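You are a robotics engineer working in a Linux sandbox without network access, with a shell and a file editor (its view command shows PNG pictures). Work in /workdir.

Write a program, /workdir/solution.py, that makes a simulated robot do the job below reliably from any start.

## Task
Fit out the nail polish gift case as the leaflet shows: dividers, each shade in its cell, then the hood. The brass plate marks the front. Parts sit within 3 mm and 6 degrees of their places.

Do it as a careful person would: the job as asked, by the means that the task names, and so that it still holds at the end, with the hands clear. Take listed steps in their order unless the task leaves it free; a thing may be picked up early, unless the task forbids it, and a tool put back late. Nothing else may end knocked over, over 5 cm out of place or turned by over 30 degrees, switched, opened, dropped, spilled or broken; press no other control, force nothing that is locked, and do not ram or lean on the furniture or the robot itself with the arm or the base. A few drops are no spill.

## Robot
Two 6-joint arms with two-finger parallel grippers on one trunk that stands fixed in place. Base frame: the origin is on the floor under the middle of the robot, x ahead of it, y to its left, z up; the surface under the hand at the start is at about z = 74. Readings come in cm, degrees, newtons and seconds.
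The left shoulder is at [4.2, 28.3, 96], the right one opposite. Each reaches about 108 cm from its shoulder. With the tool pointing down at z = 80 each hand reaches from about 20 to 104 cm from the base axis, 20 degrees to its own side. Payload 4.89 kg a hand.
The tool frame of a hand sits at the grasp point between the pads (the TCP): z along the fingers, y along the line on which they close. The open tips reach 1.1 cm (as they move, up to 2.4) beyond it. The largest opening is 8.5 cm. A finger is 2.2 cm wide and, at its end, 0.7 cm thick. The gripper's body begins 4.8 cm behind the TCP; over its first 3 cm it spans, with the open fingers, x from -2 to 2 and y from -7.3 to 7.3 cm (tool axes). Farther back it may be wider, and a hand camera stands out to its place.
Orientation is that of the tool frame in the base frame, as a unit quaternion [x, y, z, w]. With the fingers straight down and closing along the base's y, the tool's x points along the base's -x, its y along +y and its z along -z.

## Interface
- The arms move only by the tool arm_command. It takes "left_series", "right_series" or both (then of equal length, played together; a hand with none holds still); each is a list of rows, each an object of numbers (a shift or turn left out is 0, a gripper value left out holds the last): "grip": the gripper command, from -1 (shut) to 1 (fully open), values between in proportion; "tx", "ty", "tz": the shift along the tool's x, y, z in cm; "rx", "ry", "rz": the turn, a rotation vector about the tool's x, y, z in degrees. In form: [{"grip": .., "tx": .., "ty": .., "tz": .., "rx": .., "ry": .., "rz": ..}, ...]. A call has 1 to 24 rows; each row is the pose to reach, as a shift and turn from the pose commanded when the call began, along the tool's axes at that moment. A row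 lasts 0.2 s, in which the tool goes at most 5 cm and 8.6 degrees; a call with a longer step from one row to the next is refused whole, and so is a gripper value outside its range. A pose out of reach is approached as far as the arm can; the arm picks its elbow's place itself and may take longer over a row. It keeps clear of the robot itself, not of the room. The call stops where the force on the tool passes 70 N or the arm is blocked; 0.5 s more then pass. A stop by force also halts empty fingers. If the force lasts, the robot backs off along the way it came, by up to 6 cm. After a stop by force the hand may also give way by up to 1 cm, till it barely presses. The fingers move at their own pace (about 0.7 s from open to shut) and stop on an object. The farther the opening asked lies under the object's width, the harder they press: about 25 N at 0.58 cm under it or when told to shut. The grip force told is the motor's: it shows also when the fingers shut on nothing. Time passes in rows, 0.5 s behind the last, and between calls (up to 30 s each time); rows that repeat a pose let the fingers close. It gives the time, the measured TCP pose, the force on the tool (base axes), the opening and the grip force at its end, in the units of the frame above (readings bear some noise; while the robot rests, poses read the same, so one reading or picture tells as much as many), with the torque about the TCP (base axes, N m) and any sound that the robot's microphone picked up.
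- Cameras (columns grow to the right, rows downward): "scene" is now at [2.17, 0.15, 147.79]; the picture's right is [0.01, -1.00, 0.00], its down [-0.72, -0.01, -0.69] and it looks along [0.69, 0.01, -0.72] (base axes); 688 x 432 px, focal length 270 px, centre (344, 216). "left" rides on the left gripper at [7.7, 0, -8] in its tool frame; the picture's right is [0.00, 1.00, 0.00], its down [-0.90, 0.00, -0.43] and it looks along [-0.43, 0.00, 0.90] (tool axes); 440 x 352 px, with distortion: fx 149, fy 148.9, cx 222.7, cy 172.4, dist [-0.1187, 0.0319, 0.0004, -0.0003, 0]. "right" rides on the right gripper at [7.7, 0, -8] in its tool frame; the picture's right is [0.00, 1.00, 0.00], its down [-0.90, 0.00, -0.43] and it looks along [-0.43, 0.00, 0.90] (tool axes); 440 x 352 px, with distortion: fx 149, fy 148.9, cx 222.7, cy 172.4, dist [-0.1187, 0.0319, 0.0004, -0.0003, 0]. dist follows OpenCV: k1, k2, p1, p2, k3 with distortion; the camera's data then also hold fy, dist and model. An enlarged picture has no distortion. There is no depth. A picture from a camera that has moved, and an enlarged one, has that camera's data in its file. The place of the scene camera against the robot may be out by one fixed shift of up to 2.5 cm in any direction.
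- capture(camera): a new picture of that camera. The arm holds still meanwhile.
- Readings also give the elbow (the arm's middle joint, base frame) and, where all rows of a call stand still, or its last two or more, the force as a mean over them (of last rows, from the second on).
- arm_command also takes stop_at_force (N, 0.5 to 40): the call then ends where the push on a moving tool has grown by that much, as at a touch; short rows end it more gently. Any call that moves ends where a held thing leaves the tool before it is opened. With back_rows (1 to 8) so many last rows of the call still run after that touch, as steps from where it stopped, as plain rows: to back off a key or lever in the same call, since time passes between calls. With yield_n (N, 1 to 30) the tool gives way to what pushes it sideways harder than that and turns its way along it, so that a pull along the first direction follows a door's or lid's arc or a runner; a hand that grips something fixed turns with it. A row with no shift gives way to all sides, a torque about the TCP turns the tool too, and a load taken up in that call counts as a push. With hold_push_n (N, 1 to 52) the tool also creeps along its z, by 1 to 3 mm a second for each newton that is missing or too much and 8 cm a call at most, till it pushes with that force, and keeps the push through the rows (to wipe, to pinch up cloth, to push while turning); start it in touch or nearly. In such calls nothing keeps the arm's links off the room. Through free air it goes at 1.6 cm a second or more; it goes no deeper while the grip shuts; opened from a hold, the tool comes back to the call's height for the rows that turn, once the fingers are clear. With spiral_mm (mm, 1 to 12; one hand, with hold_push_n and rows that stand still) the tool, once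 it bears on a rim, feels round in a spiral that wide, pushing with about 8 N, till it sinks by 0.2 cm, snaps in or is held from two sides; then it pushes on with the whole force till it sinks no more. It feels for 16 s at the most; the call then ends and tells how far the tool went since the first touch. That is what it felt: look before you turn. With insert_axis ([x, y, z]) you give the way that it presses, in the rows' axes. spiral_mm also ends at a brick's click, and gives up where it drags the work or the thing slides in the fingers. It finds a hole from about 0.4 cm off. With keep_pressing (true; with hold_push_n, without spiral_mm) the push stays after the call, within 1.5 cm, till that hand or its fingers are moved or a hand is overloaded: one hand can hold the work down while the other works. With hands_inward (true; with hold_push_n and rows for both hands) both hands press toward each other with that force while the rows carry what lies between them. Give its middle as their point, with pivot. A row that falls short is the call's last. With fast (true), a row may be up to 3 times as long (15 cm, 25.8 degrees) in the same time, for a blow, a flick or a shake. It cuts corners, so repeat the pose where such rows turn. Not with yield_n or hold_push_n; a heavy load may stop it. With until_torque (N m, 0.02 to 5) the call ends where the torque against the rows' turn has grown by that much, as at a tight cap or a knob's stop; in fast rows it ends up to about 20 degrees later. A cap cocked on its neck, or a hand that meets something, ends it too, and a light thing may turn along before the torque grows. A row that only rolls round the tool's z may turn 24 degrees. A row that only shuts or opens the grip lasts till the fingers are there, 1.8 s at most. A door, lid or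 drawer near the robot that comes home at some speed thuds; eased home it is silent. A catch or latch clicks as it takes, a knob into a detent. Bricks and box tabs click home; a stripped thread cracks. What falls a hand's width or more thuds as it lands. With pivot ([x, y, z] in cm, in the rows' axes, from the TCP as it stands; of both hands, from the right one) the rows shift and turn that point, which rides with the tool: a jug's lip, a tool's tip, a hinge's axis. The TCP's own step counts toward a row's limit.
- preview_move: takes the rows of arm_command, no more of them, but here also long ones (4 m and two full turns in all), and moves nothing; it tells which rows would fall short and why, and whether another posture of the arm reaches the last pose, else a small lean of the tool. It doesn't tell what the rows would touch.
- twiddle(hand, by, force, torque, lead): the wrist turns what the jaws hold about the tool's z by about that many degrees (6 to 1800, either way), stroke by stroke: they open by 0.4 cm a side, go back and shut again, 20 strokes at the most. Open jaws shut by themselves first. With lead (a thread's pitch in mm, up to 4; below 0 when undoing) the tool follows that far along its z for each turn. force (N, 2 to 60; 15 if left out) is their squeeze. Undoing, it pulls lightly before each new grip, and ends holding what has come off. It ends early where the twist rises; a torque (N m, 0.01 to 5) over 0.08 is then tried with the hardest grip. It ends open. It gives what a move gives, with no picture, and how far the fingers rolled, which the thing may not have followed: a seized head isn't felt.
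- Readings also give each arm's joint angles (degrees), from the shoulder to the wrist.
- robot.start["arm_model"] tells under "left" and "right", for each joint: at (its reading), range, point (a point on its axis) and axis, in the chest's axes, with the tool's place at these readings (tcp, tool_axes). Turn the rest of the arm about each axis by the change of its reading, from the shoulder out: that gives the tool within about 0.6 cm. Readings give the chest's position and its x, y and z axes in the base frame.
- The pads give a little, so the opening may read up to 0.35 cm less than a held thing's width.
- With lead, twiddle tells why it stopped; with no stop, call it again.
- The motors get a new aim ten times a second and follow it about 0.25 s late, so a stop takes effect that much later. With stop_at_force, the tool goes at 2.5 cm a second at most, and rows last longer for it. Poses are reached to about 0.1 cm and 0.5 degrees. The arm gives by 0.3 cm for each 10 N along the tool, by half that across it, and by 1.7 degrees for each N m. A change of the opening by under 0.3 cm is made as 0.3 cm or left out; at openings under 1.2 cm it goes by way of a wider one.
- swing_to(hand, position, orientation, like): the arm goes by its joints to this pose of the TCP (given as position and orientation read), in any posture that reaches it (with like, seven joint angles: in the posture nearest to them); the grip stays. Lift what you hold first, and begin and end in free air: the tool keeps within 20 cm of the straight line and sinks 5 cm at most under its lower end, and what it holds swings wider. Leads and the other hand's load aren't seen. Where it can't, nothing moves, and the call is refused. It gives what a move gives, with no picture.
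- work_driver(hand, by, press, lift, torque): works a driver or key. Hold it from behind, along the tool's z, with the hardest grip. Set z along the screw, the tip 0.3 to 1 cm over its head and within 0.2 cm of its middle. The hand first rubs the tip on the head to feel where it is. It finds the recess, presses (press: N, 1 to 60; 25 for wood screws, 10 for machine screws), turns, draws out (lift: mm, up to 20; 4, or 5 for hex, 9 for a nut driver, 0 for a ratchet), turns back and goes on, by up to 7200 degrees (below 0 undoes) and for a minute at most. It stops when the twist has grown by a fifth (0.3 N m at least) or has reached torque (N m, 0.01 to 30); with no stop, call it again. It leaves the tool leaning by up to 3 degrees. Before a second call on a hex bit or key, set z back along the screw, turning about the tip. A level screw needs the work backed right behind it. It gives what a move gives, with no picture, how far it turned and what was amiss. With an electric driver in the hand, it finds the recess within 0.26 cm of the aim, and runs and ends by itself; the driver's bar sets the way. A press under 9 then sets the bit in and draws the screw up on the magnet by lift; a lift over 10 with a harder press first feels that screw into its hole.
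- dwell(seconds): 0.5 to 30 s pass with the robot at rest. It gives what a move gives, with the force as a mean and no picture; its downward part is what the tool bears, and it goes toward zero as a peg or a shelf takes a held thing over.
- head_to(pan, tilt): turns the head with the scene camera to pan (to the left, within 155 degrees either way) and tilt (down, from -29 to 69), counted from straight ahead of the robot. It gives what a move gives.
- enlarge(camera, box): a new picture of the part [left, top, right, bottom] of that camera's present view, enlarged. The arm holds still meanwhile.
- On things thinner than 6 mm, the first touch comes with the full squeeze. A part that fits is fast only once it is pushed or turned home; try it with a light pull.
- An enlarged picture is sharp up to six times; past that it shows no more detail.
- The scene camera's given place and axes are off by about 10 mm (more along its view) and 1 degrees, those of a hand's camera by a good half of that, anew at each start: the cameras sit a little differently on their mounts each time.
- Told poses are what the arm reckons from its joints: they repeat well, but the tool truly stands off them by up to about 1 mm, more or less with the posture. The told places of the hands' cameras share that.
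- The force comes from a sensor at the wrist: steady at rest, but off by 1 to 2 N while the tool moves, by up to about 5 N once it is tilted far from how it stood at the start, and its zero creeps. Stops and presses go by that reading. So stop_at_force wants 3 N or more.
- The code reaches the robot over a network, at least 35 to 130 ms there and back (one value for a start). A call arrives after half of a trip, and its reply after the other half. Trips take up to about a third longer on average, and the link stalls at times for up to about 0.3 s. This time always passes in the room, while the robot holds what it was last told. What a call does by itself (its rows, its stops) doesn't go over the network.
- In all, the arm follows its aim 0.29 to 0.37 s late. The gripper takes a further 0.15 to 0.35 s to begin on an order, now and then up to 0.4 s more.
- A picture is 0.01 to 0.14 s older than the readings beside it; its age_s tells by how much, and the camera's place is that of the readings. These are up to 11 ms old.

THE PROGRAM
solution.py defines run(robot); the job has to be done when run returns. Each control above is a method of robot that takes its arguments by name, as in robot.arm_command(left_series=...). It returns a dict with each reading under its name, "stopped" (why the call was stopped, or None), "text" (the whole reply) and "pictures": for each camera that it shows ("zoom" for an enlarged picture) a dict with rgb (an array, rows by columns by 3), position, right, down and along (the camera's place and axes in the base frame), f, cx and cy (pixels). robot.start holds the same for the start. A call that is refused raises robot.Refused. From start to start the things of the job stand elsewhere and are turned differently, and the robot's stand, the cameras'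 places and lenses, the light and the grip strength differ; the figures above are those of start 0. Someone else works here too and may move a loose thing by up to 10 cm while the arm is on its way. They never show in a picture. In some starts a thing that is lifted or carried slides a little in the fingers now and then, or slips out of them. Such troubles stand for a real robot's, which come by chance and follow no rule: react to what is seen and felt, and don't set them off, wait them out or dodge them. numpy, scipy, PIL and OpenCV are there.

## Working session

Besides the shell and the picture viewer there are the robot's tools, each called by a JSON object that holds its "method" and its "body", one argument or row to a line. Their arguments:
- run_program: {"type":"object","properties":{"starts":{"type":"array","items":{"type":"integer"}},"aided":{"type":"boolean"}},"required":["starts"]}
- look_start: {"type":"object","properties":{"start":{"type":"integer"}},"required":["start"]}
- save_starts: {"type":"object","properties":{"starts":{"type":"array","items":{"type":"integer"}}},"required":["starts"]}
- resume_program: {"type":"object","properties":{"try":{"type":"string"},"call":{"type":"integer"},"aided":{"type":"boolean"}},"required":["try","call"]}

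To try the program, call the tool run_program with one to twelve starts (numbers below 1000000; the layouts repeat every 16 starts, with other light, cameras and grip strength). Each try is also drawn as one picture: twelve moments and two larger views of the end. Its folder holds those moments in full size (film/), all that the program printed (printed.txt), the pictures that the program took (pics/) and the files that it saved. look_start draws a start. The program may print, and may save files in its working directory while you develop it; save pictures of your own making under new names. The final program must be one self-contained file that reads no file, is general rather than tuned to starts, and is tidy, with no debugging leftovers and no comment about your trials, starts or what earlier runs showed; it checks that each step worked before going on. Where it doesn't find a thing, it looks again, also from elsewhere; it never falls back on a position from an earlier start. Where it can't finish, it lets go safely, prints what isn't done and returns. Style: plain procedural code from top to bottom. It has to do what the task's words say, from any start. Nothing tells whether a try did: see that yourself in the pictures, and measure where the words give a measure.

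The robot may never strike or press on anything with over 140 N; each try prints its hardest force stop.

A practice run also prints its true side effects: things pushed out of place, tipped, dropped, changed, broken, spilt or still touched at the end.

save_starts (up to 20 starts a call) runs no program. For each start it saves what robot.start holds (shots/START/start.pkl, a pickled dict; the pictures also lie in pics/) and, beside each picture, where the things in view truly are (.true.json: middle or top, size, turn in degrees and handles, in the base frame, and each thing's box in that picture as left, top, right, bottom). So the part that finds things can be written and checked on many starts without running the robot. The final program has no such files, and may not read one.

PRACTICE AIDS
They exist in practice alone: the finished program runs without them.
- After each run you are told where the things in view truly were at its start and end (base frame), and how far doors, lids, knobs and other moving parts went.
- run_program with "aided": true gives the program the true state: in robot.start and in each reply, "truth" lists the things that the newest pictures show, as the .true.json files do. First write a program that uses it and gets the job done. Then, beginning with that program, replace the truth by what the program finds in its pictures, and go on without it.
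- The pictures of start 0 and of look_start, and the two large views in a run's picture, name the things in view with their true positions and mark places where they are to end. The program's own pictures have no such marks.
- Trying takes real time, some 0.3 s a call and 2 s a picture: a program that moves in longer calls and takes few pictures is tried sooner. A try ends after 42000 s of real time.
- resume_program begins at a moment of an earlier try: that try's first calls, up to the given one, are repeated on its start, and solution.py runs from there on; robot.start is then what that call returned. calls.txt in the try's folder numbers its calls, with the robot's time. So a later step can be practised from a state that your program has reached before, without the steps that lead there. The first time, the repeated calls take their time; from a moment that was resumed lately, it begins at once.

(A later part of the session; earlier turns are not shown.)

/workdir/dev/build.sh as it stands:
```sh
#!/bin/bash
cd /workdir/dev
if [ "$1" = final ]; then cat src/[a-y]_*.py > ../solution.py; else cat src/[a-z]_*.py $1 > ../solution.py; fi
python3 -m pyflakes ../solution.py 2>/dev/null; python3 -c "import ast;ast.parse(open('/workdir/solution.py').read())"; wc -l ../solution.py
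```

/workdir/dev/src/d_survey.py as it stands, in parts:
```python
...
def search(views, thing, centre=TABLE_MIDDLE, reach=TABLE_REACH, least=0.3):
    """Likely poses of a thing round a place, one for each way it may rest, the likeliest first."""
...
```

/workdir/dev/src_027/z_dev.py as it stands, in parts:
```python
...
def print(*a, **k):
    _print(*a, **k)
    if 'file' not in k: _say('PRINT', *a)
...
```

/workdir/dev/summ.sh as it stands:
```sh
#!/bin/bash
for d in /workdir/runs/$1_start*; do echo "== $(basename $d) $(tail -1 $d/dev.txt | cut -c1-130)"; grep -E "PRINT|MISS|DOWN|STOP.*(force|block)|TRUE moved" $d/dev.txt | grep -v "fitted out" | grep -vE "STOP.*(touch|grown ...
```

{"method": "resume_program", "body": {
  "try": "024_start46",
  "call": 353,
  "aided": true
}}

```text
start 46: the program ran to its end; ended at 993 s after 162 calls; force stops 0; side effects: none; picture: runs/031_start46/film.png
truly, at the start (base frame, cm): gift case middle [64.2, -6.3, 75.6], turned 29.0 degrees; pink divider middle [70.5, -27.0, 76.1], turned -90.0 degrees; pink divider middle [74.5, -27.0, 76.1], turned -90.0 degrees; cream divider middle [78.5, -27.0, 76.1], turned -90.0 degrees; cream divider middle [82.5, -27.0, 76.1], turned -90.0 degrees; red polish bottle middle [78.3, -12.4, 77.7], turned -153.0 degrees; orange polish bottle middle [69.8, 26.2, 77.7], turned -105.0 degrees; yellow polish bottle middle [78.8, 7.8, 77.7], turned -71.0 degrees; pink polish bottle middle [79.8, 1.0, 77.7], turned 41.0 degrees; white polish bottle middle [77.6, 14.5, 77.7], turned -27.0 degrees; green polish bottle middle [91.0, -3.7, 77.7], turned -76.0 degrees; purple polish bottle middle [89.1, -11.5, 77.7], turned 21.0 degrees; blue polish bottle middle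 [81.1, -6.0, 77.7], turned -69.0 degrees; teal polish bottle middle [53.4, 9.4, 77.7], turned 156.0 degrees; clear hood middle [72.4, -46.1, 78.4], turned -136.0 degrees
truly, at the end (base frame, cm): gift case middle [64.0, -6.4, 75.6], turned 29.0 degrees; pink divider middle [63.1, -4.8, 76.1], turned 29.0 degrees; pink divider middle [64.9, -8.0, 76.1], turned -151.0 degrees; cream divider middle [65.6, -5.5, 76.1], turned -61.0 degrees; cream divider middle [62.4, -7.3, 76.1], turned -61.0 degrees; red polish bottle middle [59.0, -4.9, 78.3], turned -150.0 degrees; orange polish bottle middle [62.2, -3.2, 78.3], turned -62.0 degrees; yellow polish bottle middle [65.4, -1.4, 78.3], turned -61.0 degrees; pink polish bottle middle [60.9, -8.2, 78.3], turned 29.0 degrees; white polish bottle middle [64.0, -6.4, 78.3], turned -61.0 degrees; green polish bottle middle [67.3, -4.6, 78.3], turned -61.0 degrees; purple polish bottle middle [62.6, -11.3, 78.3], turned 29.0 degrees; blue polish bottle middle [65.8, -9.7, 78.3], turned -61.0 degrees; teal polish bottle middle [69.0, -7.8, 78.3], turned 118.0 degrees; clear hood middle [63.9, -6.3, 80.6], turned 29.0 degrees
hood: dropped on purpose
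hood: dropped on purpose
hood: dropped late on purpose
hood seated
```

```bash
cd /workdir; grep -v "refine\|scan\|hood v.* 0.00" runs/031_start46/dev.txt | cut -c1-160 | sed -n 8,120p
```

```text
[8 t672]   sight right hood True [ 72.31 -46.11  74.03] yaw 43.23 tilt 0.03
[11 t677]   closed 2.17 21.9 [-0.2, -0.2, 0.3]
[12 t679] PRINT INJECT 66 -10 14 10 4
[18 t692] PRINT hood: dropped on purpose
[18 t692] BEGIN hood None
[20 t696]    TRUE moved clear hood [ 72.4 -16.   80.8] -144.0 90 from [ 72.4 -46.1  78.4]
[26 t711]      hood v26 0.62 [ 72.39 -16.11  80.87] [-0.03  1.   -0.03]
[26 t711] BEGIN hood None
[26 t711]   plan hood right [ 72.09 -15.34  87.1 ] yaw 35.82 tilt 2.72 cost 0.25 w 6.8 stroke None
[29 t717]      hood v29 0.56 [ 72.34 -16.21  80.79] [-0.05  1.    0.  ]
[29 t717]   sight right hood True [ 69.76 -12.65  80.77] yaw -50.36 tilt 89.81
[29 t717]   plan hood right [ 72.01 -15.19  86.98] yaw 35.97 tilt 2.99 cost 0.03 w 6.8 stroke None
[31 t722]      hood v31 0.55 [ 72.39 -16.2   80.77] [-0.05  1.    0.01]
[31 t722]   sight right hood True [ 69.8  -12.64  80.74] yaw -45.96 tilt 89.57
[35 t734]   closed 6.76 21.3 [0.3, 0.4, -1.0]
[36 t736] BEGIN hood right
[44 t759]   closed 2.2 21.5 [-1.9, 1.8, -0.1]
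[46 t763] PASSED hood [59.23 -2.81 92.83] yaw -154.84 tilt 44.72 [[-1.8, 1.0, 2.0], [-1.5, 0.4, -0.2]]
[51 t778]    STOP arm_command stopped in row 10 (left hand): the force on the tool changed by as much as was asked; the commanded  [[0.3, -0.6, 1.6]]
[51 t780]   touch 1.55 [0.3, -0.6, 1.6] [52.99 13.02 83.61] yaw 180.00 tilt 0.16
[53 t783] DOWN hood [53.   13.   74.05] yaw 180.00 tilt 0.00
[53 t783] BEGIN hood None
[53 t783]   plan hood left [53.   13.   83.57] yaw 180.00 tilt 0.00 cost 0.14 w 2.2 stroke None
[56 t786]    TRUE moved clear hood [52.9 13.  78.4] -1.0 0 from [ 72.4 -16.   80.8]
[56 t786]      hood v56 0.83 [52.88 13.04 78.45] [0. 0. 1.]
[56 t786]   sight left hood True [52.88 13.04 74.05] yaw 179.46 tilt 0.02
[56 t786]   plan hood left [52.88 13.04 83.58] yaw 179.46 tilt 0.02 cost 0.15 w 2.2 stroke None
[58 t790]   sight left case True [64.06 -6.37 74.09] yaw 28.69 tilt 0.16
[61 t795]   sight left hood True [52.9  13.05 74.05] yaw 179.44 tilt 0.04
[64 t800]   closed 2.2 21.9 [0.1, -0.2, 0.8]
[65 t802] PRINT INJECT 62 -4 14 50 -6
[71 t813] PRINT hood: dropped on purpose
[74 t821]    TRUE moved pink polish bottle [60.9 -7.7 78.5] 29.0 8 from [61.  -8.1 78.3]
[74 t821]    TRUE moved green polish bottle [66.9 -4.5 78.5] -61.0 8 from [67.3 -4.5 78.3]
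[74 t821]    TRUE moved blue polish bottle [65.8 -9.1 78.6] -61.0 10 from [65.8 -9.5 78.3]
[74 t821]    TRUE moved clear hood [61.3 -1.4 82. ] -9.0 26 from [52.9 13.  78.4]
[76 t821] ROUND 
[76 t821] BEGIN hood None
[79 t821]      hood v78 0.78 [61.33 -1.48 82.03] [ 0.26 -0.36  0.9 ]
[79 t821]      hood v79 0.80 [61.39 -1.48 81.98] [-0.26  0.36  0.9 ]
[79 t821] BEGIN hood None
[79 t821]   plan hood left [60.47  0.58 86.59] yaw 50.84 tilt 26.04 cost 1.02 w 2.2 stroke None
[82 t835]      hood v82 0.68 [61.3  -1.47 82.06] [-0.25  0.36  0.9 ]
[82 t835]   sight left hood True [62.08 -3.23 78.11] yaw 165.47 tilt 25.99
[82 t835]   plan hood left [60.39  0.59 86.67] yaw 50.79 tilt 25.99 cost 0.19 w 2.2 stroke None
[84 t839]      hood v84 0.68 [61.33 -1.49 82.06] [-0.26  0.36  0.9 ]
[84 t839]   sight left hood True [62.12 -3.27 78.12] yaw 165.45 tilt 26.25
[87 t846]   closed 2.17 22.2 [0.6, -0.8, 0.6]
[88 t848] BEGIN hood left
[92 t859]    STOP arm_command stopped in row 11 (left hand): the force on the tool changed by as much as was asked; the commanded  [[0.4, -0.6, -2.0]]
[92 t861]   touch 1.55 [0.4, -0.6, -2.0] [52.98 12.98 83.58] yaw 60.26 tilt 0.49
[94 t864] DOWN hood [53.   13.   74.05] yaw 180.00 tilt 0.00
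[94 t864] BEGIN hood None
[94 t864]   plan hood left [53.   13.   83.57] yaw 60.00 tilt 0.00 cost 0.15 w 2.2 stroke None
[97 t867]    TRUE moved clear hood [53.1 13.1 78.4] 0.0 0 from [61.3 -1.4 82. ]
[97 t867]      hood v97 0.85 [53.04 13.01 78.46] [ 0. -0.  1.]
[97 t867]   sight left hood True [53.03 13.01 74.06] yaw 179.78 tilt 0.01
[97 t867]   plan hood left [53.04 13.01 83.59] yaw 59.78 tilt 0.01 cost 0.15 w 2.2 stroke None
[99 t872]   sight left case True [64.04 -6.42 74.05] yaw 28.68 tilt 0.16
[102 t877]   sight left hood True [53.05 12.96 74.06] yaw 179.74 tilt 0.03
[105 t882]   closed 2.17 21.6 [0.3, -0.3, 0.1]
[106 t884] BEGIN hood left
[108 t887]    TRUE held clear hood true-est [-0.04  0.04 -0.11] dyaw 0.5 tilt 0
[108 t887]   shades True
[108 t887]   REL hood left tool-frame -0.079 0.096 -0.064 tilt 0
[111 t892]    TRUE held clear hood true-est [ 0.02  0.14 -0.09] dyaw -0.6 tilt 0
[111 t892]   shades True
[111 t892]   REL hood left tool-frame 0.017 0.037 -0.044 tilt 0
[111 t892] PRINT LATE DROP
[115 t899] PRINT hood: dropped late on purpose
[115 t899] BEGIN hood None
[118 t905]    TRUE moved clear hood [64.1 -6.4 80.6] 29.0 0 from [53.1 13.1 78.4]
[120 t905]      hood v118 0.97 [65.33 -6.66 79.39] [-0.01  0.02  1.  ]
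[120 t905]      hood v119 0.73 [64.2  -6.47 80.55] [0. 0. 1.]
[120 t905]      hood v120 0.70 [64.18 -6.48 80.55] [0. 0. 1.]
[120 t905] BEGIN hood None
[120 t905]   plan hood right [65.38 -6.78 84.68] yaw -45.27 tilt 8.91 cost 1.53 w 2.2 stroke None
[123 t919]      hood v123 0.72 [64.03 -6.47 80.66] [ 0. -0.  1.]
[123 t919]   sight right hood True [64.04 -6.47 76.26] yaw -151.21 tilt 0.13
[123 t919]   plan hood right [64.02 -6.47 85.79] yaw -46.21 tilt 0.13 cost 0.07 w 2.2 stroke None
[125 t923]      hood v125 0.72 [64.03 -6.49 80.64] [-0.01 -0.    1.  ]
[125 t923]   sight right hood True [64.05 -6.47 76.24] yaw -151.14 tilt 0.35
[128 t930]   closed 2.2 21.9 [0.1, 0.1, -0.3]
[129 t932] BEGIN hood right
[133 t943]    STOP arm_command stopped in row 11 (right hand): the force on the tool changed by as much as was asked; the commanded [[-0.9, 0.0, -2.0]]
[133 t946]   touch 1.49 [-0.9, 0.0, -2.0] [53.07 12.99 83.55] yaw -75.30 tilt 0.57
[135 t948] DOWN hood [53.   13.   74.05] yaw 180.00 tilt 0.00
[135 t948] BEGIN hood None
[135 t948]   plan hood right [53.   13.   83.57] yaw -75.00 tilt 0.00 cost 0.15 w 2.2 stroke None
[138 t951]    TRUE moved blue polish bottle [65.8 -9.7 78.3] -61.0 0 from [65.8 -9.1 78.6]
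[138 t951]      hood v138 0.82 [53.02 12.92 78.43] [0. 0. 1.]
[138 t951]   sight right hood True [53.02 12.92 74.03] yaw 179.95 tilt 0.01
[138 t951]   plan hood right [53.02 12.92 83.56] yaw -75.05 tilt 0.01 cost 0.15 w 2.2 stroke None
[140 t955]   sight right case True [63.93 -6.47 74.05] yaw 28.92 tilt 0.16
[143 t960]   sight right hood True [53.04 12.94 74.03] yaw 179.94 tilt 0.02
[146 t965]   closed 2.2 21.7 [-0.8, -0.4, 0.1]
[147 t967] BEGIN hood right
[149 t970]    TRUE held clear hood true-est [-0.1   0.07 -0.08] dyaw 0.1 tilt 1
[149 t970]   shades True
[149 t970]   REL hood right tool-frame -0.12 -0.119 -0.026 tilt 0
[152 t975]    TRUE held clear hood true-est [-0.09  0.05  0.  ] dyaw 0.2 tilt 0
[152 t975]   shades True
[152 t975]   REL hood right tool-frame -0.096 -0.131 0.054 tilt 0
[153 t977]   settled [ 0.   -0.02 -0.  ] 0.0
[156 t983]    STOP arm_command stopped in row 7 (right hand): the force on the tool changed by as much as was asked; the commanded  [[-0.1, -0.1, -2.3]]
[156 t985]   touch 0.75 [-0.1, -0.1, -2.3] [63.99 -6.45 85.74] yaw -45.90 tilt 0.26
[156 t985] HOME hood [-0.08  0.01 -0.02]
[159 t988]    TRUE moved cream divider [62.4 -7.3 76.1] -61.0 0 from [62.5 -7.1 76.1]
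[159 t988]    TRUE moved clear hood [63.9 -6.3 80.6] 29.0 0 from [64.1 -6.4 80.6]
[159 t988] SEAT hood 0.0 true None
[159 t988] PRINT hood seated
[161 t993] SCORE (0.14, 0, 'hood') (0.04, 1, 'orange polish') []
```

```bash
cd /workdir; python3 - <<'E'
import glob,re
n=0
for f in sorted(glob.glob('runs/0*/dev.txt')):
    t=open(f).read()
    if 'INJECT' in t or 'SURVEY' not in t or int(f[5:8])<14: continue
    n+=1; L=[l for l in t.split('\n') if 'refine' not in l and 'scan' not in l]
    for i,l in enumerate(L):
        if ('left the tool' in l and 'STOP' in l) or 'slipped out' in l:
            j=max(k for k in range(i) if 'BEGIN' in L[k]); k0=max([k for k in range(i) if 'closed' in L[k]])
            mv=[x for x in L[i:i+14] if 'TRUE moved' in x][:1]
            tt=lambda s:int(re.search(r' t(\d+)',s).group(1))
            print(f[5:16],L[j].split('BEGIN')[1][:28].ljust(28),'dt',tt(l)-tt(L[k0]),re.search(r'row \d+|slipped',l).group(0),mv[0].split('moved')[1][:90] if mv else '')
print(n)
E
```

```text
015_start19  right cream divider None    dt 0 row 5 
022_start28  yellow polish None          dt 0 row 7 
023_start35  green polish None           dt 0 row 6  green polish bottle [ 55.4 -14.3  75.9] 104.0 90 from [ 61.4 -12.8  77.7]
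023_start37  hood None                   dt 0 row 7  clear hood [ 68.6 -37.5  78.4] -167.0 0 from [ 66.6 -38.5  78.4]
024_start47  left cream divider None     dt 0 row 5  cream divider [ 78.5 -15.2  76.1] -90.0 0 from [ 82.5 -17.   76.1]
024_start47  blue polish None            dt 0 row 7 
024_start48  back pink divider None      dt 0 row 5  pink divider [ 70.5 -16.8  76.1] -90.0 0 from [ 74.5 -17.   76.1]
024_start48  white polish None           dt 0 row 6  white polish bottle [75.7 33.7 75.9] 31.0 90 from [72.6 38.8 77.7]
024_start52  yellow polish right         dt 2 row 7  yellow polish bottle [68.2  1.7 75.5] 139.0 90 from [ 55.6 -12.1  77.7]
024_start52  white polish left           dt 2 row 5  white polish bottle [90.1  8.7 75.9] -91.0 90 from [82.7 10.9 77.7]
024_start52  purple polish left          dt 2 row 5  purple polish bottle [75.8 37.4 75.5] 36.0 90 from [80.1 30.8 77.7]
024_start52  hood right                  dt 2 row 11  clear hood [ 75.7 -23.9  79.3] 147.0 6 from [ 74.7 -43.   78.4]
28
```

```bash
cd /workdir; dev/build.sh; cp -r dev/src dev/src_032
```

```text
1992 ../solution.py
```

{"method": "run_program", "body": {
  "starts": [61,62,63,64,65,66,67,68,69,70,71,72],
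  "aided": true
}}

```text
start 61: the program ran to its end; ended at 685 s after 378 calls; force stops 0; side effects: none; picture: runs/032_start61/film.png
truly, at the start (base frame, cm): gift case middle [91.6, -10.1, 75.6], turned -12.0 degrees; pink divider middle [75.5, -27.0, 76.1], turned -90.0 degrees; pink divider middle [79.5, -27.0, 76.1], turned -90.0 degrees; cream divider middle [83.5, -27.0, 76.1], turned -90.0 degrees; cream divider middle [87.5, -27.0, 76.1], turned -90.0 degrees; red polish bottle middle [63.5, -11.6, 77.7], turned 28.0 degrees; orange polish bottle middle [86.2, 9.0, 77.7], turned 0.0 degrees; yellow polish bottle middle [91.6, 13.5, 77.7], turned -77.0 degrees; pink polish bottle middle [94.4, 3.3, 77.7], turned -169.0 degrees; white polish bottle middle [59.2, -0.8, 77.7], turned -32.0 degrees; green polish bottle middle [75.4, 10.7, 77.7], turned -24.0 degrees; purple polish bottle middle [77.9, -1.3, 77.7], turned -27.0 degrees; blue polish bottle middle [94.3, -21.7, 77.7], turned -97.0 degrees; teal polish bottle middle [73.9, -14.8, 77.7], turned 66.0 degrees; clear hood middle [68.3, -53.3, 78.4], turned 117.0 degrees
truly, at the end (base frame, cm): gift case middle [91.5, -10.1, 75.6], turned -12.0 degrees; pink divider middle [91.9, -8.3, 76.1], turned -12.0 degrees; pink divider middle [91.2, -11.8, 76.1], turned -12.0 degrees; cream divider middle [93.3, -10.4, 76.1], turned -102.0 degrees; cream divider middle [89.8, -9.7, 76.1], turned -102.0 degrees; red polish bottle middle [88.8, -5.7, 78.3], turned -13.0 degrees; orange polish bottle middle [92.4, -6.5, 78.3], turned -13.0 degrees; yellow polish bottle middle [95.8, -7.3, 78.3], turned -102.0 degrees; pink polish bottle middle [87.9, -9.3, 78.3],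 turned 168.0 degrees; white polish bottle middle [91.6, -10.0, 78.3], turned -13.0 degrees; green polish bottle middle [95.1, -10.8, 78.3], turned -13.0 degrees; purple polish bottle middle [87.2, -12.8, 78.3], turned -13.0 degrees; blue polish bottle middle [90.8, -13.6, 78.3], turned -103.0 degrees; teal polish bottle middle [94.2, -14.3, 78.3], turned 77.0 degrees; clear hood middle [91.5, -10.1, 80.6], turned 78.0 degrees
The gift case is fitted out.

start 62: the program ran to its end; ended at 717 s after 368 calls; force stops 0; side effects: none; picture: runs/032_start62/film.png
truly, at the start (base frame, cm): gift case middle [64.2, -6.3, 75.6], turned 29.0 degrees; pink divider middle [70.5, -27.0, 76.1], turned -90.0 degrees; pink divider middle [74.5, -27.0, 76.1], turned -90.0 degrees; cream divider middle [78.5, -27.0, 76.1], turned -90.0 degrees; cream divider middle [82.5, -27.0, 76.1], turned -90.0 degrees; red polish bottle middle [78.3, -12.4, 77.7], turned -153.0 degrees; orange polish bottle middle [69.8, 26.2, 77.7], turned -105.0 degrees; yellow polish bottle middle [78.8, 7.8, 77.7], turned -71.0 degrees; pink polish bottle middle [79.8, 1.0, 77.7], turned 41.0 degrees; white polish bottle middle [77.6, 14.5, 77.7], turned -27.0 degrees; green polish bottle middle [91.0, -3.7, 77.7], turned -76.0 degrees; purple polish bottle middle [89.1, -11.5, 77.7], turned 21.0 degrees; blue polish bottle middle [81.1, -6.0, 77.7], turned -69.0 degrees; teal polish bottle middle [53.4, 9.4, 77.7], turned 156.0 degrees; clear hood middle [72.4, -46.1, 78.4], turned -136.0 degrees
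truly, at the end (base frame, cm): gift case middle [64.2, -6.3, 75.6], turned 29.0 degrees; pink divider middle [63.3, -4.7, 76.1], turned 29.0 degrees; pink divider middle [65.1, -7.8, 76.1], turned -151.0 degrees; cream divider middle [65.7, -5.4, 76.1], turned -61.0 degrees; cream divider middle [62.6, -7.2, 76.1], turned -61.0 degrees; red polish bottle middle [59.2, -4.8, 78.3], turned -150.0 degrees; orange polish bottle middle [62.4, -3.2, 78.3], turned -62.0 degrees; yellow polish bottle middle [65.6, -1.4, 78.3], turned -60.0 degrees; pink polish bottle middle [61.0, -8.0, 78.3], turned 29.0 degrees; white polish bottle middle [64.3, -6.3, 78.3], turned -61.0 degrees; green polish bottle middle [67.4, -4.4, 78.3], turned -61.0 degrees; purple polish bottle middle [62.7, -11.2, 78.3], turned 28.0 degrees; blue polish bottle middle [65.9, -9.5, 78.3], turned -61.0 degrees; teal polish bottle middle [69.0, -7.7, 78.3], turned 120.0 degrees; clear hood middle [64.2, -6.3, 80.6], turned -151.0 degrees
The gift case is fitted out.

start 63: the program ran to its end; ended at 680 s after 382 calls; force stops 0; side effects: none; picture: runs/032_start63/film.png
truly, at the start (base frame, cm): gift case middle [72.3, 0.3, 75.6], turned -109.0 degrees; pink divider middle [70.5, -17.0, 76.1], turned -90.0 degrees; pink divider middle [74.5, -17.0, 76.1], turned -90.0 degrees; cream divider middle [78.5, -17.0, 76.1], turned -90.0 degrees; cream divider middle [82.5, -17.0, 76.1], turned -90.0 degrees; red polish bottle middle [89.6, 3.6, 77.7], turned 150.0 degrees; orange polish bottle middle [80.3, 11.8, 77.7], turned -81.0 degrees; yellow polish bottle middle [87.0, -11.4, 77.7], turned 137.0 degrees; pink polish bottle middle [57.7, 13.0, 77.7], turned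 -65.0 degrees; white polish bottle middle [84.4, 6.7, 77.7], turned 99.0 degrees; green polish bottle middle [69.5, 21.6, 77.7], turned -150.0 degrees; purple polish bottle middle [64.8, 15.4, 77.7], turned 99.0 degrees; blue polish bottle middle [57.7, -9.0, 77.7], turned -49.0 degrees; teal polish bottle middle [85.3, 19.8, 77.7], turned -30.0 degrees; clear hood middle [89.8, -37.9, 78.4], turned -163.0 degrees
truly, at the end (base frame, cm): gift case middle [72.3, 0.3, 75.6], turned -109.0 degrees; pink divider middle [74.0, -0.3, 76.1], turned -109.0 degrees; pink divider middle [70.6, 0.9, 76.1], turned -109.0 degrees; cream divider middle [72.9, 2.0, 76.1], turned -19.0 degrees; cream divider middle [71.7, -1.5, 76.1], turned -19.0 degrees; red polish bottle middle [77.0, 2.4, 78.3], turned 161.0 degrees; orange polish bottle middle [75.7, -1.1, 78.3], turned -18.0 degrees; yellow polish bottle middle [74.6, -4.4, 78.3], turned 160.0 degrees; pink polish bottle middle [73.6, 3.8, 78.3], turned -109.0 degrees; white polish bottle middle [72.4, 0.3, 78.3], turned 71.0 degrees; green polish bottle middle [71.0, -3.2, 78.3], turned 71.0 degrees; purple polish bottle middle [70.0, 4.9, 78.3], turned 70.0 degrees; blue polish bottle middle [68.9, 1.4, 78.3], turned -19.0 degrees; teal polish bottle middle [67.6, -1.9, 78.3], turned -20.0 degrees; clear hood middle [72.3, 0.3, 80.6], turned 161.0 degrees
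The gift case is fitted out.

start 64: the program ran to its end; ended at 667 s after 375 calls; force stops 0; side effects: none; picture: runs/032_start64/film.png
truly, at the start (base frame, cm): gift case middle [63.4, 1.9, 75.6], turned 87.0 degrees; pink divider middle [70.5, -17.0, 76.1], turned -90.0 degrees; pink divider middle [74.5, -17.0, 76.1], turned -90.0 degrees; cream divider middle [78.5, -17.0, 76.1], turned -90.0 degrees; cream divider middle [82.5, -17.0, 76.1], turned -90.0 degrees; red polish bottle middle [84.6, 29.0, 77.7], turned 91.0 degrees; orange polish bottle middle [84.8, -6.5, 77.7], turned 173.0 degrees; yellow polish bottle middle [55.5, -15.3, 77.7], turned -153.0 degrees; pink polish bottle middle [60.2, 28.7, 77.7], turned -23.0 degrees; white polish bottle middle [72.6, 38.8, 77.7], turned -17.0 degrees; green polish bottle middle [76.0, 7.2, 77.7], turned 124.0 degrees; purple polish bottle middle [92.2, 11.1, 77.7], turned -153.0 degrees; blue polish bottle middle [82.5, 21.2, 77.7], turned 107.0 degrees; teal polish bottle middle [63.7, 16.8, 77.7], turned 32.0 degrees; clear hood middle [81.4, -37.3, 78.4], turned -133.0 degrees
truly, at the end (base frame, cm): gift case middle [63.4, 1.9, 75.6], turned 87.0 degrees; pink divider middle [61.6, 2.0, 76.1], turned -93.0 degrees; pink divider middle [65.2, 1.8, 76.1], turned -93.0 degrees; cream divider middle [63.3, 0.1, 76.1], turned -2.0 degrees; cream divider middle [63.5, 3.7, 76.1], turned -2.0 degrees; red polish bottle middle [59.5, -1.6, 78.3], turned 87.0 degrees; orange polish bottle middle [59.7, 2.0, 78.3], turned 176.0 degrees; yellow polish bottle middle [59.9, 5.7, 78.3], turned 177.0 degrees; pink polish bottle middle [63.2, -1.7, 78.3], turned -3.0 degrees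; white polish bottle middle [63.4, 1.8, 78.3], turned -2.0 degrees; green polish bottle middle [63.5, 5.4, 78.3], turned 89.0 degrees; purple polish bottle middle [66.7, -1.9, 78.3], turned 176.0 degrees; blue polish bottle middle [66.9, 1.7, 78.3], turned 90.0 degrees; teal polish bottle middle [67.1, 5.4, 78.3], turned -1.0 degrees; clear hood middle [63.4, 1.9, 80.6], turned -92.0 degrees
left cream divider: the right hand was stopped: stopped in row 5 (right hand): the held thing left the tool; the commanded pose is now the measured one
The gift case is fitted out.

start 65: the program ran to its end; ended at 344 s after 203 calls; force stops 0; side effects: none; picture: runs/032_start65/film.png
truly, at the start (base frame, cm): gift case middle [74.3, -0.2, 75.6], turned -94.0 degrees; pink divider middle [70.5, -17.0, 76.1], turned -90.0 degrees; pink divider middle [74.5, -17.0, 76.1], turned -90.0 degrees; cream divider middle [78.5, -17.0, 76.1], turned -90.0 degrees; cream divider middle [82.5, -17.0, 76.1], turned -90.0 degrees; red polish bottle middle [85.8, 7.5, 77.7], turned 175.0 degrees; orange polish bottle middle [91.1, -10.4, 77.7], turned 32.0 degrees; yellow polish bottle middle [61.7, -10.2, 77.7], turned 51.0 degrees; pink polish bottle middle [68.9, 16.8, 77.7], turned -3.0 degrees; white polish bottle middle [77.9, 23.3, 77.7], turned -97.0 degrees; green polish bottle middle [61.1, 21.2, 77.7], turned -117.0 degrees; purple polish bottle middle [81.7, 32.0, 77.7], turned 147.0 degrees; blue polish bottle middle [83.8, 38.4, 77.7], turned 26.0 degrees; teal polish bottle middle [74.7, 30.1, 77.7], turned -174.0 degrees; clear hood middle [62.3, -31.5, 78.4], turned -84.0 degrees
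truly, at the end (base frame, cm): gift case middle [74.3, -0.2, 75.6], turned -94.0 degrees; pink divider middle [76.1, -0.4, 76.1], turned -94.0 degrees; pink divider middle [73.6, -1.8, 76.3], turned -92.0 degrees; cream divider middle [78.5, -17.0, 76.1], turned -90.0 degrees; cream divider middle [82.5, -17.0, 76.1], turned -90.0 degrees; red polish bottle middle [85.8, 7.5, 77.7], turned 175.0 degrees; orange polish bottle middle [91.1, -10.4, 77.7], turned 32.0 degrees; yellow polish bottle middle [61.7, -10.2, 77.7], turned 51.0 degrees; pink polish bottle middle [68.9, 16.8, 77.7], turned -3.0 degrees; white polish bottle middle [77.9, 23.3, 77.7], turned -97.0 degrees; green polish bottle middle [61.1, 21.2, 77.7], turned -117.0 degrees; purple polish bottle middle [81.7, 32.0, 77.7], turned 147.0 degrees; blue polish bottle middle [83.8, 38.4, 77.7], turned 26.0 degrees; teal polish bottle middle [74.7, 30.1, 77.7], turned -174.0 degrees; clear hood middle [62.3, -31.5, 78.4], turned -84.0 degrees
front pink divider: the left hand was stopped: stopped in row 9 (left hand): the held thing left the tool; the commanded pose is now the measured one
front pink divider: it is not where it was
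front pink divider: it is not where it was
front pink divider: it is not where it was
front pink divider: it is not where it was
front pink divider: it is not where it was
front pink divider: it is not where it was
front pink divider: it is not where it was
front pink divider: it is not where it was
front pink divider: it is not where it was
front pink divider: it is not where it was
front pink divider: it is not where it was
Not done: front pink divider, left cream divider, right cream divider, yellow polish, orange polish, red polish, green polish, white polish, pink polish, teal polish, blue polish, purple polish, hood

start 66: the program ran to its end; ended at 673 s after 373 calls; force stops 0; side effects: none; picture: runs/032_start66/film.png
truly, at the start (base frame, cm): gift case middle [75.7, -0.2, 75.6], turned 98.0 degrees; pink divider middle [75.5, -17.0, 76.1], turned -90.0 degrees; pink divider middle [79.5, -17.0, 76.1], turned -90.0 degrees; cream divider middle [83.5, -17.0, 76.1], turned -90.0 degrees; cream divider middle [87.5, -17.0, 76.1], turned -90.0 degrees; red polish bottle middle [74.8, 14.2, 77.7], turned 18.0 degrees; orange polish bottle middle [85.9, 19.1, 77.7], turned -4.0 degrees; yellow polish bottle middle [68.5, -21.3, 77.7], turned -100.0 degrees; pink polish bottle middle [90.3, -1.5, 77.7], turned 100.0 degrees; white polish bottle middle [89.9, 9.3, 77.7], turned -70.0 degrees; green polish bottle middle [61.9, 16.1, 77.7], turned -7.0 degrees; purple polish bottle middle [67.5, 32.3, 77.7], turned 11.0 degrees; blue polish bottle middle [76.7, 32.0, 77.7], turned -177.0 degrees; teal polish bottle middle [94.5, 25.2, 77.7], turned 84.0 degrees; clear hood middle [79.4, -33.7, 78.4], turned 156.0 degrees
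truly, at the end (base frame, cm): gift case middle [75.7, -0.1, 75.6], turned 98.0 degrees; pink divider middle [73.9, -0.4, 76.1], turned -82.0 degrees; pink divider middle [77.5, 0.1, 76.1], turned -82.0 degrees; cream divider middle [75.4, 1.7, 76.1], turned -172.0 degrees; cream divider middle [75.9, -1.9, 76.1], turned 8.0 degrees; red polish bottle middle [72.5, -4.3, 78.3], turned 8.0 degrees; orange polish bottle middle [72.1, -0.7, 78.3], turned 7.0 degrees; yellow polish bottle middle [71.6, 3.0, 78.3], turned -82.0 degrees; pink polish bottle middle [76.3, -3.7, 78.3], turned 98.0 degrees; white polish bottle middle [75.7, -0.2, 78.3], turned -82.0 degrees; green polish bottle middle [75.1, 3.5, 78.3], turned 8.0 degrees; purple polish bottle middle [79.8, -3.3, 78.3], turned 7.0 degrees; blue polish bottle middle [79.4, 0.3, 78.3], turned -173.0 degrees; teal polish bottle middle [78.8, 4.0, 78.3], turned 97.0 degrees; clear hood middle [75.6, -0.1, 80.6], turned -172.0 degrees
The gift case is fitted out.

start 67: the program ran to its end; ended at 687 s after 370 calls; force stops 0; side effects: none; picture: runs/032_start67/film.png
truly, at the start (base frame, cm): gift case middle [77.5, -15.5, 75.6], turned 172.0 degrees; pink divider middle [70.5, -32.0, 76.1], turned -90.0 degrees; pink divider middle [74.5, -32.0, 76.1], turned -90.0 degrees; cream divider middle [78.5, -32.0, 76.1], turned -90.0 degrees; cream divider middle [82.5, -32.0, 76.1], turned -90.0 degrees; red polish bottle middle [79.3, 0.8, 77.7], turned -103.0 degrees; orange polish bottle middle [67.9, 6.7, 77.7], turned 50.0 degrees; yellow polish bottle middle [74.7, 9.5, 77.7], turned 167.0 degrees; pink polish bottle middle [59.8, 7.0, 77.7], turned 144.0 degrees; white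 polish bottle middle [93.3, -23.8, 77.7], turned -118.0 degrees; green polish bottle middle [61.4, -12.8, 77.7], turned 150.0 degrees; purple polish bottle middle [67.6, 0.5, 77.7], turned -17.0 degrees; blue polish bottle middle [83.2, 17.2, 77.7], turned -129.0 degrees; teal polish bottle middle [102.1, 4.6, 77.7], turned -72.0 degrees; clear hood middle [84.6, -51.1, 78.4], turned -66.0 degrees
truly, at the end (base frame, cm): gift case middle [77.5, -15.5, 75.6], turned 172.0 degrees; pink divider middle [77.3, -17.3, 76.1], turned -8.0 degrees; pink divider middle [77.8, -13.7, 76.1], turned -8.0 degrees; cream divider middle [75.7, -15.2, 76.1], turned -98.0 degrees; cream divider middle [79.4, -15.8, 76.1], turned -98.0 degrees; red polish bottle middle [80.6, -19.6, 78.3], turned -99.0 degrees; orange polish bottle middle [76.9, -19.1, 78.3], turned 82.0 degrees; yellow polish bottle middle [73.4, -18.6, 78.3], turned 172.0 degrees; pink polish bottle middle [81.2, -16.0, 78.3], turned 172.0 degrees; white polish bottle middle [77.5, -15.5, 78.3], turned -98.0 degrees; green polish bottle middle [73.9, -14.9, 78.3], turned 171.0 degrees; purple polish bottle middle [81.6, -12.4, 78.3], turned -9.0 degrees; blue polish bottle middle [78.1, -11.9, 78.3], turned -98.0 degrees; teal polish bottle middle [74.4, -11.3, 78.3], turned -98.0 degrees; clear hood middle [77.5, -15.5, 80.6], turned -98.0 degrees
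The gift case is fitted out.

start 68: the program ran to its end; ended at 702 s after 387 calls; force stops 0; side effects: none; picture: runs/032_start68/film.png
truly, at the start (base frame, cm): gift case middle [78.7, -4.0, 75.6], turned 77.0 degrees; pink divider middle [75.5, -22.0, 76.1], turned -90.0 degrees; pink divider middle [79.5, -22.0, 76.1], turned -90.0 degrees; cream divider middle [83.5, -22.0, 76.1], turned -90.0 degrees; cream divider middle [87.5, -22.0, 76.1], turned -90.0 degrees; red polish bottle middle [58.7, 2.9, 77.7], turned -15.0 degrees; orange polish bottle middle [97.5, -10.3, 77.7], turned 140.0 degrees; yellow polish bottle middle [55.6, -12.1, 77.7], turned -161.0 degrees; pink polish bottle middle [95.4, 23.8, 77.7], turned 58.0 degrees; white polish bottle middle [82.7, 10.9, 77.7], turned -50.0 degrees; green polish bottle middle [73.5, 9.9, 77.7], turned -138.0 degrees; purple polish bottle middle [80.1, 30.8, 77.7], turned 35.0 degrees; blue polish bottle middle [94.1, -25.1, 77.7], turned 15.0 degrees; teal polish bottle middle [80.0, 23.9, 77.7], turned -54.0 degrees; clear hood middle [74.7, -43.0, 78.4], turned 139.0 degrees
truly, at the end (base frame, cm): gift case middle [78.6, -3.9, 75.6], turned 77.0 degrees; pink divider middle [76.8, -3.5, 76.1], turned -103.0 degrees; pink divider middle [80.4, -4.4, 76.1], turned -103.0 degrees; cream divider middle [79.0, -2.2, 76.1], turned -13.0 degrees; cream divider middle [78.2, -5.7, 76.1], turned -13.0 degrees; red polish bottle middle [74.3, -6.7, 78.3], turned -13.0 degrees; orange polish bottle middle [75.0, -3.1, 78.3], turned 167.0 degrees; yellow polish bottle middle [75.8, 0.3, 78.3], turned 167.0 degrees; pink polish bottle middle [77.7, -7.5, 78.3], turned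 -13.0 degrees; white polish bottle middle [78.6, -3.9, 78.3], turned -13.0 degrees; green polish bottle middle [79.3, -0.3, 78.3], turned -103.0 degrees; purple polish bottle middle [81.3, -8.3, 78.3], turned 77.0 degrees; blue polish bottle middle [82.1, -4.8, 78.3], turned -13.0 degrees; teal polish bottle middle [82.9, -1.2, 78.3], turned -14.0 degrees; clear hood middle [78.6, -4.0, 80.6], turned 167.0 degrees
The gift case is fitted out.

start 69: the program ran to its end; ended at 736 s after 387 calls; force stops 0; side effects: none; picture: runs/032_start69/film.png
truly, at the start (base frame, cm): gift case middle [70.2, -13.5, 75.6], turned 168.0 degrees; pink divider middle [80.5, -32.0, 76.1], turned -90.0 degrees; pink divider middle [84.5, -32.0, 76.1], turned -90.0 degrees; cream divider middle [88.5, -32.0, 76.1], turned -90.0 degrees; cream divider middle [92.5, -32.0, 76.1], turned -90.0 degrees; red polish bottle middle [94.7, 8.5, 77.7], turned -3.0 degrees; orange polish bottle middle [77.9, 19.4, 77.7], turned -155.0 degrees; yellow polish bottle middle [98.1, 2.3, 77.7], turned -120.0 degrees; pink polish bottle middle [91.1, -7.7, 77.7], turned 71.0 degrees; white polish bottle middle [86.9, 2.0, 77.7], turned 4.0 degrees; green polish bottle middle [82.5, -9.2, 77.7], turned 178.0 degrees; purple polish bottle middle [92.9, -14.9, 77.7], turned 157.0 degrees; blue polish bottle middle [87.2, 16.3, 77.7], turned -119.0 degrees; teal polish bottle middle [93.1, 16.8, 77.7], turned 150.0 degrees; clear hood middle [66.6, -38.5, 78.4], turned -161.0 degrees
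truly, at the end (base frame, cm): gift case middle [70.2, -13.5, 75.6], turned 168.0 degrees; pink divider middle [69.8, -15.3, 76.1], turned -13.0 degrees; pink divider middle [70.6, -11.8, 76.1], turned -12.0 degrees; cream divider middle [68.4, -13.1, 76.1], turned -102.0 degrees; cream divider middle [72.0, -13.9, 76.1], turned -103.0 degrees; red polish bottle middle [73.0, -17.8, 78.3], turned -12.0 degrees; orange polish bottle middle [69.3, -17.0, 78.3], turned 170.0 degrees; yellow polish bottle middle [65.8, -16.3, 78.3], turned -103.0 degrees; pink polish bottle middle [73.7, -14.3, 78.3], turned 77.0 degrees; white polish bottle middle [70.1, -13.5, 78.3], turned -12.0 degrees; green polish bottle middle [66.6, -12.8, 78.3], turned 167.0 degrees; purple polish bottle middle [74.5, -10.6, 78.3], turned 167.0 degrees; blue polish bottle middle [71.0, -10.1, 78.3], turned -102.0 degrees; teal polish bottle middle [67.4, -9.2, 78.3], turned 78.0 degrees; clear hood middle [70.2, -13.5, 80.6], turned 168.0 degrees
back pink divider: the right hand was stopped: stopped in row 5 (right hand): the held thing left the tool; the commanded pose is now the measured one
right cream divider: the right hand was stopped: stopped in row 5 (right hand): the held thing left the tool; the commanded pose is now the measured one
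The gift case is fitted out.

start 70: the program ran to its end; ended at 717 s after 385 calls; force stops 0; side effects: none; picture: runs/032_start70/film.png
truly, at the start (base frame, cm): gift case middle [83.6, -8.5, 75.6], turned -11.0 degrees; pink divider middle [80.5, -27.0, 76.1], turned -90.0 degrees; pink divider middle [84.5, -27.0, 76.1], turned -90.0 degrees; cream divider middle [88.5, -27.0, 76.1], turned -90.0 degrees; cream divider middle [92.5, -27.0, 76.1], turned -90.0 degrees; red polish bottle middle [58.8, 12.0, 77.7], turned 121.0 degrees; orange polish bottle middle [71.5, 17.9, 77.7], turned 77.0 degrees; yellow polish bottle middle [74.0, -26.5, 77.7], turned -138.0 degrees; pink polish bottle middle [65.2, 5.8, 77.7], turned 115.0 degrees; white polish bottle middle [90.9, 15.9, 77.7], turned -58.0 degrees; green polish bottle middle [97.4, 11.3, 77.7], turned 14.0 degrees; purple polish bottle middle [99.6, -8.6, 77.7], turned -1.0 degrees; blue polish bottle middle [69.6, -8.3, 77.7], turned -161.0 degrees; teal polish bottle middle [82.7, 4.2, 77.7], turned -2.0 degrees; clear hood middle [78.5, -51.8, 78.4], turned 140.0 degrees
truly, at the end (base frame, cm): gift case middle [83.6, -8.3, 75.6], turned -11.0 degrees; pink divider middle [83.3, -10.0, 76.1], turned -11.0 degrees; pink divider middle [84.0, -6.5, 76.1], turned -11.0 degrees; cream divider middle [85.4, -8.6, 76.1], turned -101.0 degrees; cream divider middle [81.9, -7.9, 76.1], turned -101.0 degrees; red polish bottle middle [80.8, -3.9, 78.3], turned 169.0 degrees; orange polish bottle middle [84.3, -4.7, 78.3], turned 78.0 degrees; yellow polish bottle middle [87.8, -5.4, 78.3], turned 170.0 degrees; pink polish bottle middle [80.0, -7.6, 78.3], turned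 80.0 degrees; white polish bottle middle [83.6, -8.2, 78.3], turned -101.0 degrees; green polish bottle middle [87.2, -9.0, 78.3], turned -11.0 degrees; purple polish bottle middle [79.3, -11.2, 78.3], turned -11.0 degrees; blue polish bottle middle [83.0, -11.9, 78.3], turned 170.0 degrees; teal polish bottle middle [86.5, -12.5, 78.3], turned -11.0 degrees; clear hood middle [83.6, -8.3, 80.6], turned 169.0 degrees
The gift case is fitted out.

start 71: the program ran to its end; ended at 766 s after 402 calls; force stops 0; side effects: none; picture: runs/032_start71/film.png
truly, at the start (base frame, cm): gift case middle [68.8, -5.7, 75.6], turned 119.0 degrees; pink divider middle [80.5, -22.0, 76.1], turned -90.0 degrees; pink divider middle [84.5, -22.0, 76.1], turned -90.0 degrees; cream divider middle [88.5, -22.0, 76.1], turned -90.0 degrees; cream divider middle [92.5, -22.0, 76.1], turned -90.0 degrees; red polish bottle middle [101.8, 8.7, 77.7], turned 84.0 degrees; orange polish bottle middle [74.5, 24.1, 77.7], turned 66.0 degrees; yellow polish bottle middle [91.2, 12.7, 77.7], turned -157.0 degrees; pink polish bottle middle [81.2, 20.0, 77.7], turned 20.0 degrees; white polish bottle middle [94.9, 24.0, 77.7], turned 125.0 degrees; green polish bottle middle [92.2, -6.0, 77.7], turned 92.0 degrees; purple polish bottle middle [85.5, 31.2, 77.7], turned -146.0 degrees; blue polish bottle middle [89.1, 2.0, 77.7], turned 32.0 degrees; teal polish bottle middle [98.3, -4.9, 77.7], turned -90.0 degrees; clear hood middle [94.5, -38.1, 78.4], turned 109.0 degrees
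truly, at the end (base frame, cm): gift case middle [68.9, -5.7, 75.6], turned 119.0 degrees; pink divider middle [67.3, -6.6, 76.1], turned -60.0 degrees; pink divider middle [70.5, -4.8, 76.1], turned -61.0 degrees; cream divider middle [68.0, -4.1, 76.1], turned -151.0 degrees; cream divider middle [69.8, -7.3, 76.1], turned 29.0 degrees; red polish bottle middle [67.6, -10.7, 78.3], turned 120.0 degrees; orange polish bottle middle [65.9, -7.5, 78.3], turned 29.0 degrees; yellow polish bottle middle [64.0, -4.4, 78.3], turned -151.0 degrees; pink polish bottle middle [70.7, -8.8, 78.3], turned 29.0 degrees; white polish bottle middle [68.8, -5.7, 78.3], turned 120.0 degrees; green polish bottle middle [67.1, -2.5, 78.3], turned 120.0 degrees; purple polish bottle middle [73.9, -7.1, 78.3], turned -150.0 degrees; blue polish bottle middle [72.1, -4.0, 78.3], turned 31.0 degrees; teal polish bottle middle [70.3, -0.7, 78.3], turned -152.0 degrees; clear hood middle [68.9, -5.7, 80.6], turned 119.0 degrees
red polish: the left hand was stopped: stopped in row 6 (left hand): the held thing left the tool; the commanded pose is now the measured one
The gift case is fitted out.

start 72: the program ran to its end; ended at 698 s after 380 calls; force stops 0; side effects: none; picture: runs/032_start72/film.png
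truly, at the start (base frame, cm): gift case middle [80.4, 0.6, 75.6], turned -90.0 degrees; pink divider middle [75.5, -17.0, 76.1], turned -90.0 degrees; pink divider middle [79.5, -17.0, 76.1], turned -90.0 degrees; cream divider middle [83.5, -17.0, 76.1], turned -90.0 degrees; cream divider middle [87.5, -17.0, 76.1], turned -90.0 degrees; red polish bottle middle [82.0, 18.8, 77.7], turned 120.0 degrees; orange polish bottle middle [78.4, 27.0, 77.7], turned -168.0 degrees; yellow polish bottle middle [97.6, 1.2, 77.7], turned 101.0 degrees; pink polish bottle middle [62.7, 4.1, 77.7], turned -32.0 degrees; white polish bottle middle [96.7, 16.7, 77.7], turned -154.0 degrees; green polish bottle middle [89.7, 18.1, 77.7], turned 146.0 degrees; purple polish bottle middle [91.4, 2.9, 77.7], turned 121.0 degrees; blue polish bottle middle [74.4, 19.2, 77.7], turned -70.0 degrees; teal polish bottle middle [68.7, -7.1, 77.7], turned -50.0 degrees; clear hood middle [94.9, -38.8, 78.4], turned 147.0 degrees
truly, at the end (base frame, cm): gift case middle [80.3, 0.6, 75.6], turned -90.0 degrees; pink divider middle [82.1, 0.6, 76.1], turned -90.0 degrees; pink divider middle [78.5, 0.6, 76.1], turned -90.0 degrees; cream divider middle [80.4, -1.2, 76.1], turned 0.0 degrees; cream divider middle [80.3, 2.4, 76.1], turned -180.0 degrees; red polish bottle middle [84.0, 4.2, 78.3], turned 89.0 degrees; orange polish bottle middle [83.9, 0.5, 78.3], turned 179.0 degrees; yellow polish bottle middle [84.0, -3.1, 78.3], turned 90.0 degrees; pink polish bottle middle [80.4, 4.2, 78.3], turned 0.0 degrees; white polish bottle middle [80.3, 0.6, 78.3], turned -180.0 degrees; green polish bottle middle [80.3, -3.1, 78.3], turned 179.0 degrees; purple polish bottle middle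 [76.6, 4.3, 78.3], turned 89.0 degrees; blue polish bottle middle [76.7, 0.5, 78.3], turned -91.0 degrees; teal polish bottle middle [76.7, -3.0, 78.3], turned -89.0 degrees; clear hood middle [80.3, 0.6, 80.6], turned 180.0 degrees
The gift case is fitted out.
```

```bash
cd /workdir; dev/summ.sh 032
```

```text
== 032_start61 [377 t685] SCORE (0.17, 1, 'teal polish') (0.15, 1, 'orange polish') []
[348 t629] PRINT straightened purple polish -4.017059219236154
== 032_start62 [367 t717] SCORE (0.17, 1, 'teal polish') (0.07, 1, 'yellow polish') []
== 032_start63 [381 t680] SCORE (0.22, 1, 'orange polish') (0.08, 1, 'yellow polish') []
[372 t662] MISS hood [ 0.   -0.03  2.63]
== 032_start64 [374 t667] SCORE (0.17, 2, 'green polish') (0.15, 3, 'blue polish') []
[105 t191] PRINT left cream divider: the right hand was stopped: stopped in row 5 (right hand): the held thing left the tool; the commanded pose is now the measured one
== 032_start65 [202 t344] SCORE (40.54, 30, 'blue polish') (2.07, 92, 'front pink divider') []
[83 t149] PRINT front pink divider: the left hand was stopped: stopped in row 9 (left hand): the held thing left the tool; the commanded pose is now the measured one
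[88 t159] PRINT front pink divider: it is not where it was
[102 t175] PRINT front pink divider: it is not where it was
[111 t195] PRINT front pink divider: it is not where it was
[120 t211] PRINT front pink divider: it is not where it was
[129 t227] PRINT front pink divider: it is not where it was
[142 t244] PRINT front pink divider: it is not where it was
[151 t259] PRINT front pink divider: it is not where it was
[165 t279] PRINT front pink divider: it is not where it was
[176 t298] PRINT front pink divider: it is not where it was
[189 t316] PRINT front pink divider: it is not where it was
[201 t336] PRINT front pink divider: it is not where it was
[202 t344] PRINT Not done: front pink divider, left cream divider, right cream divider, yellow polish, orange polish, red polish, green polish, white polish, pink polish,
== 032_start66 [372 t673] SCORE (0.14, 1, 'blue polish') (0.1, 1, 'orange polish') []
== 032_start67 [369 t687] SCORE (0.11, 0, 'left cream divider') (0.04, 1, 'red polish') []
== 032_start68 [386 t702] SCORE (0.19, 0, 'yellow polish') (0.09, 1, 'teal polish') []
[195 t350] PRINT straightened orange polish 3.124799484382178
== 032_start69 [386 t736] SCORE (0.18, 0, 'blue polish') (0.16, 2, 'orange polish') []
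[58 t111] PRINT back pink divider: the right hand was stopped: stopped in row 5 (right hand): the held thing left the tool; the commanded pose is now the measured one
[139 t257] PRINT right cream divider: the right hand was stopped: stopped in row 5 (right hand): the held thing left the tool; the commanded pose is now the measured one
== 032_start70 [384 t717] SCORE (0.15, 0, 'red polish') (0.09, 1, 'yellow polish') []
== 032_start71 [401 t766] SCORE (0.2, 0, 'orange polish') (0.08, 2, 'blue polish') []
[195 t370] PRINT straightened orange polish -3.031428011461246
[207 t392] PRINT red polish: the left hand was stopped: stopped in row 6 (left hand): the held thing left the tool; the commanded pose is now the measured one
[283 t540] PRINT straightened white polish 4.683847946615388
== 032_start72 [379 t698] SCORE (0.12, 1, 'orange polish') (0.12, 1, 'orange polish') []
[296 t548] PRINT straightened teal polish 3.9631501740615787
[351 t641] PRINT straightened purple polish -3.809999884227366
```

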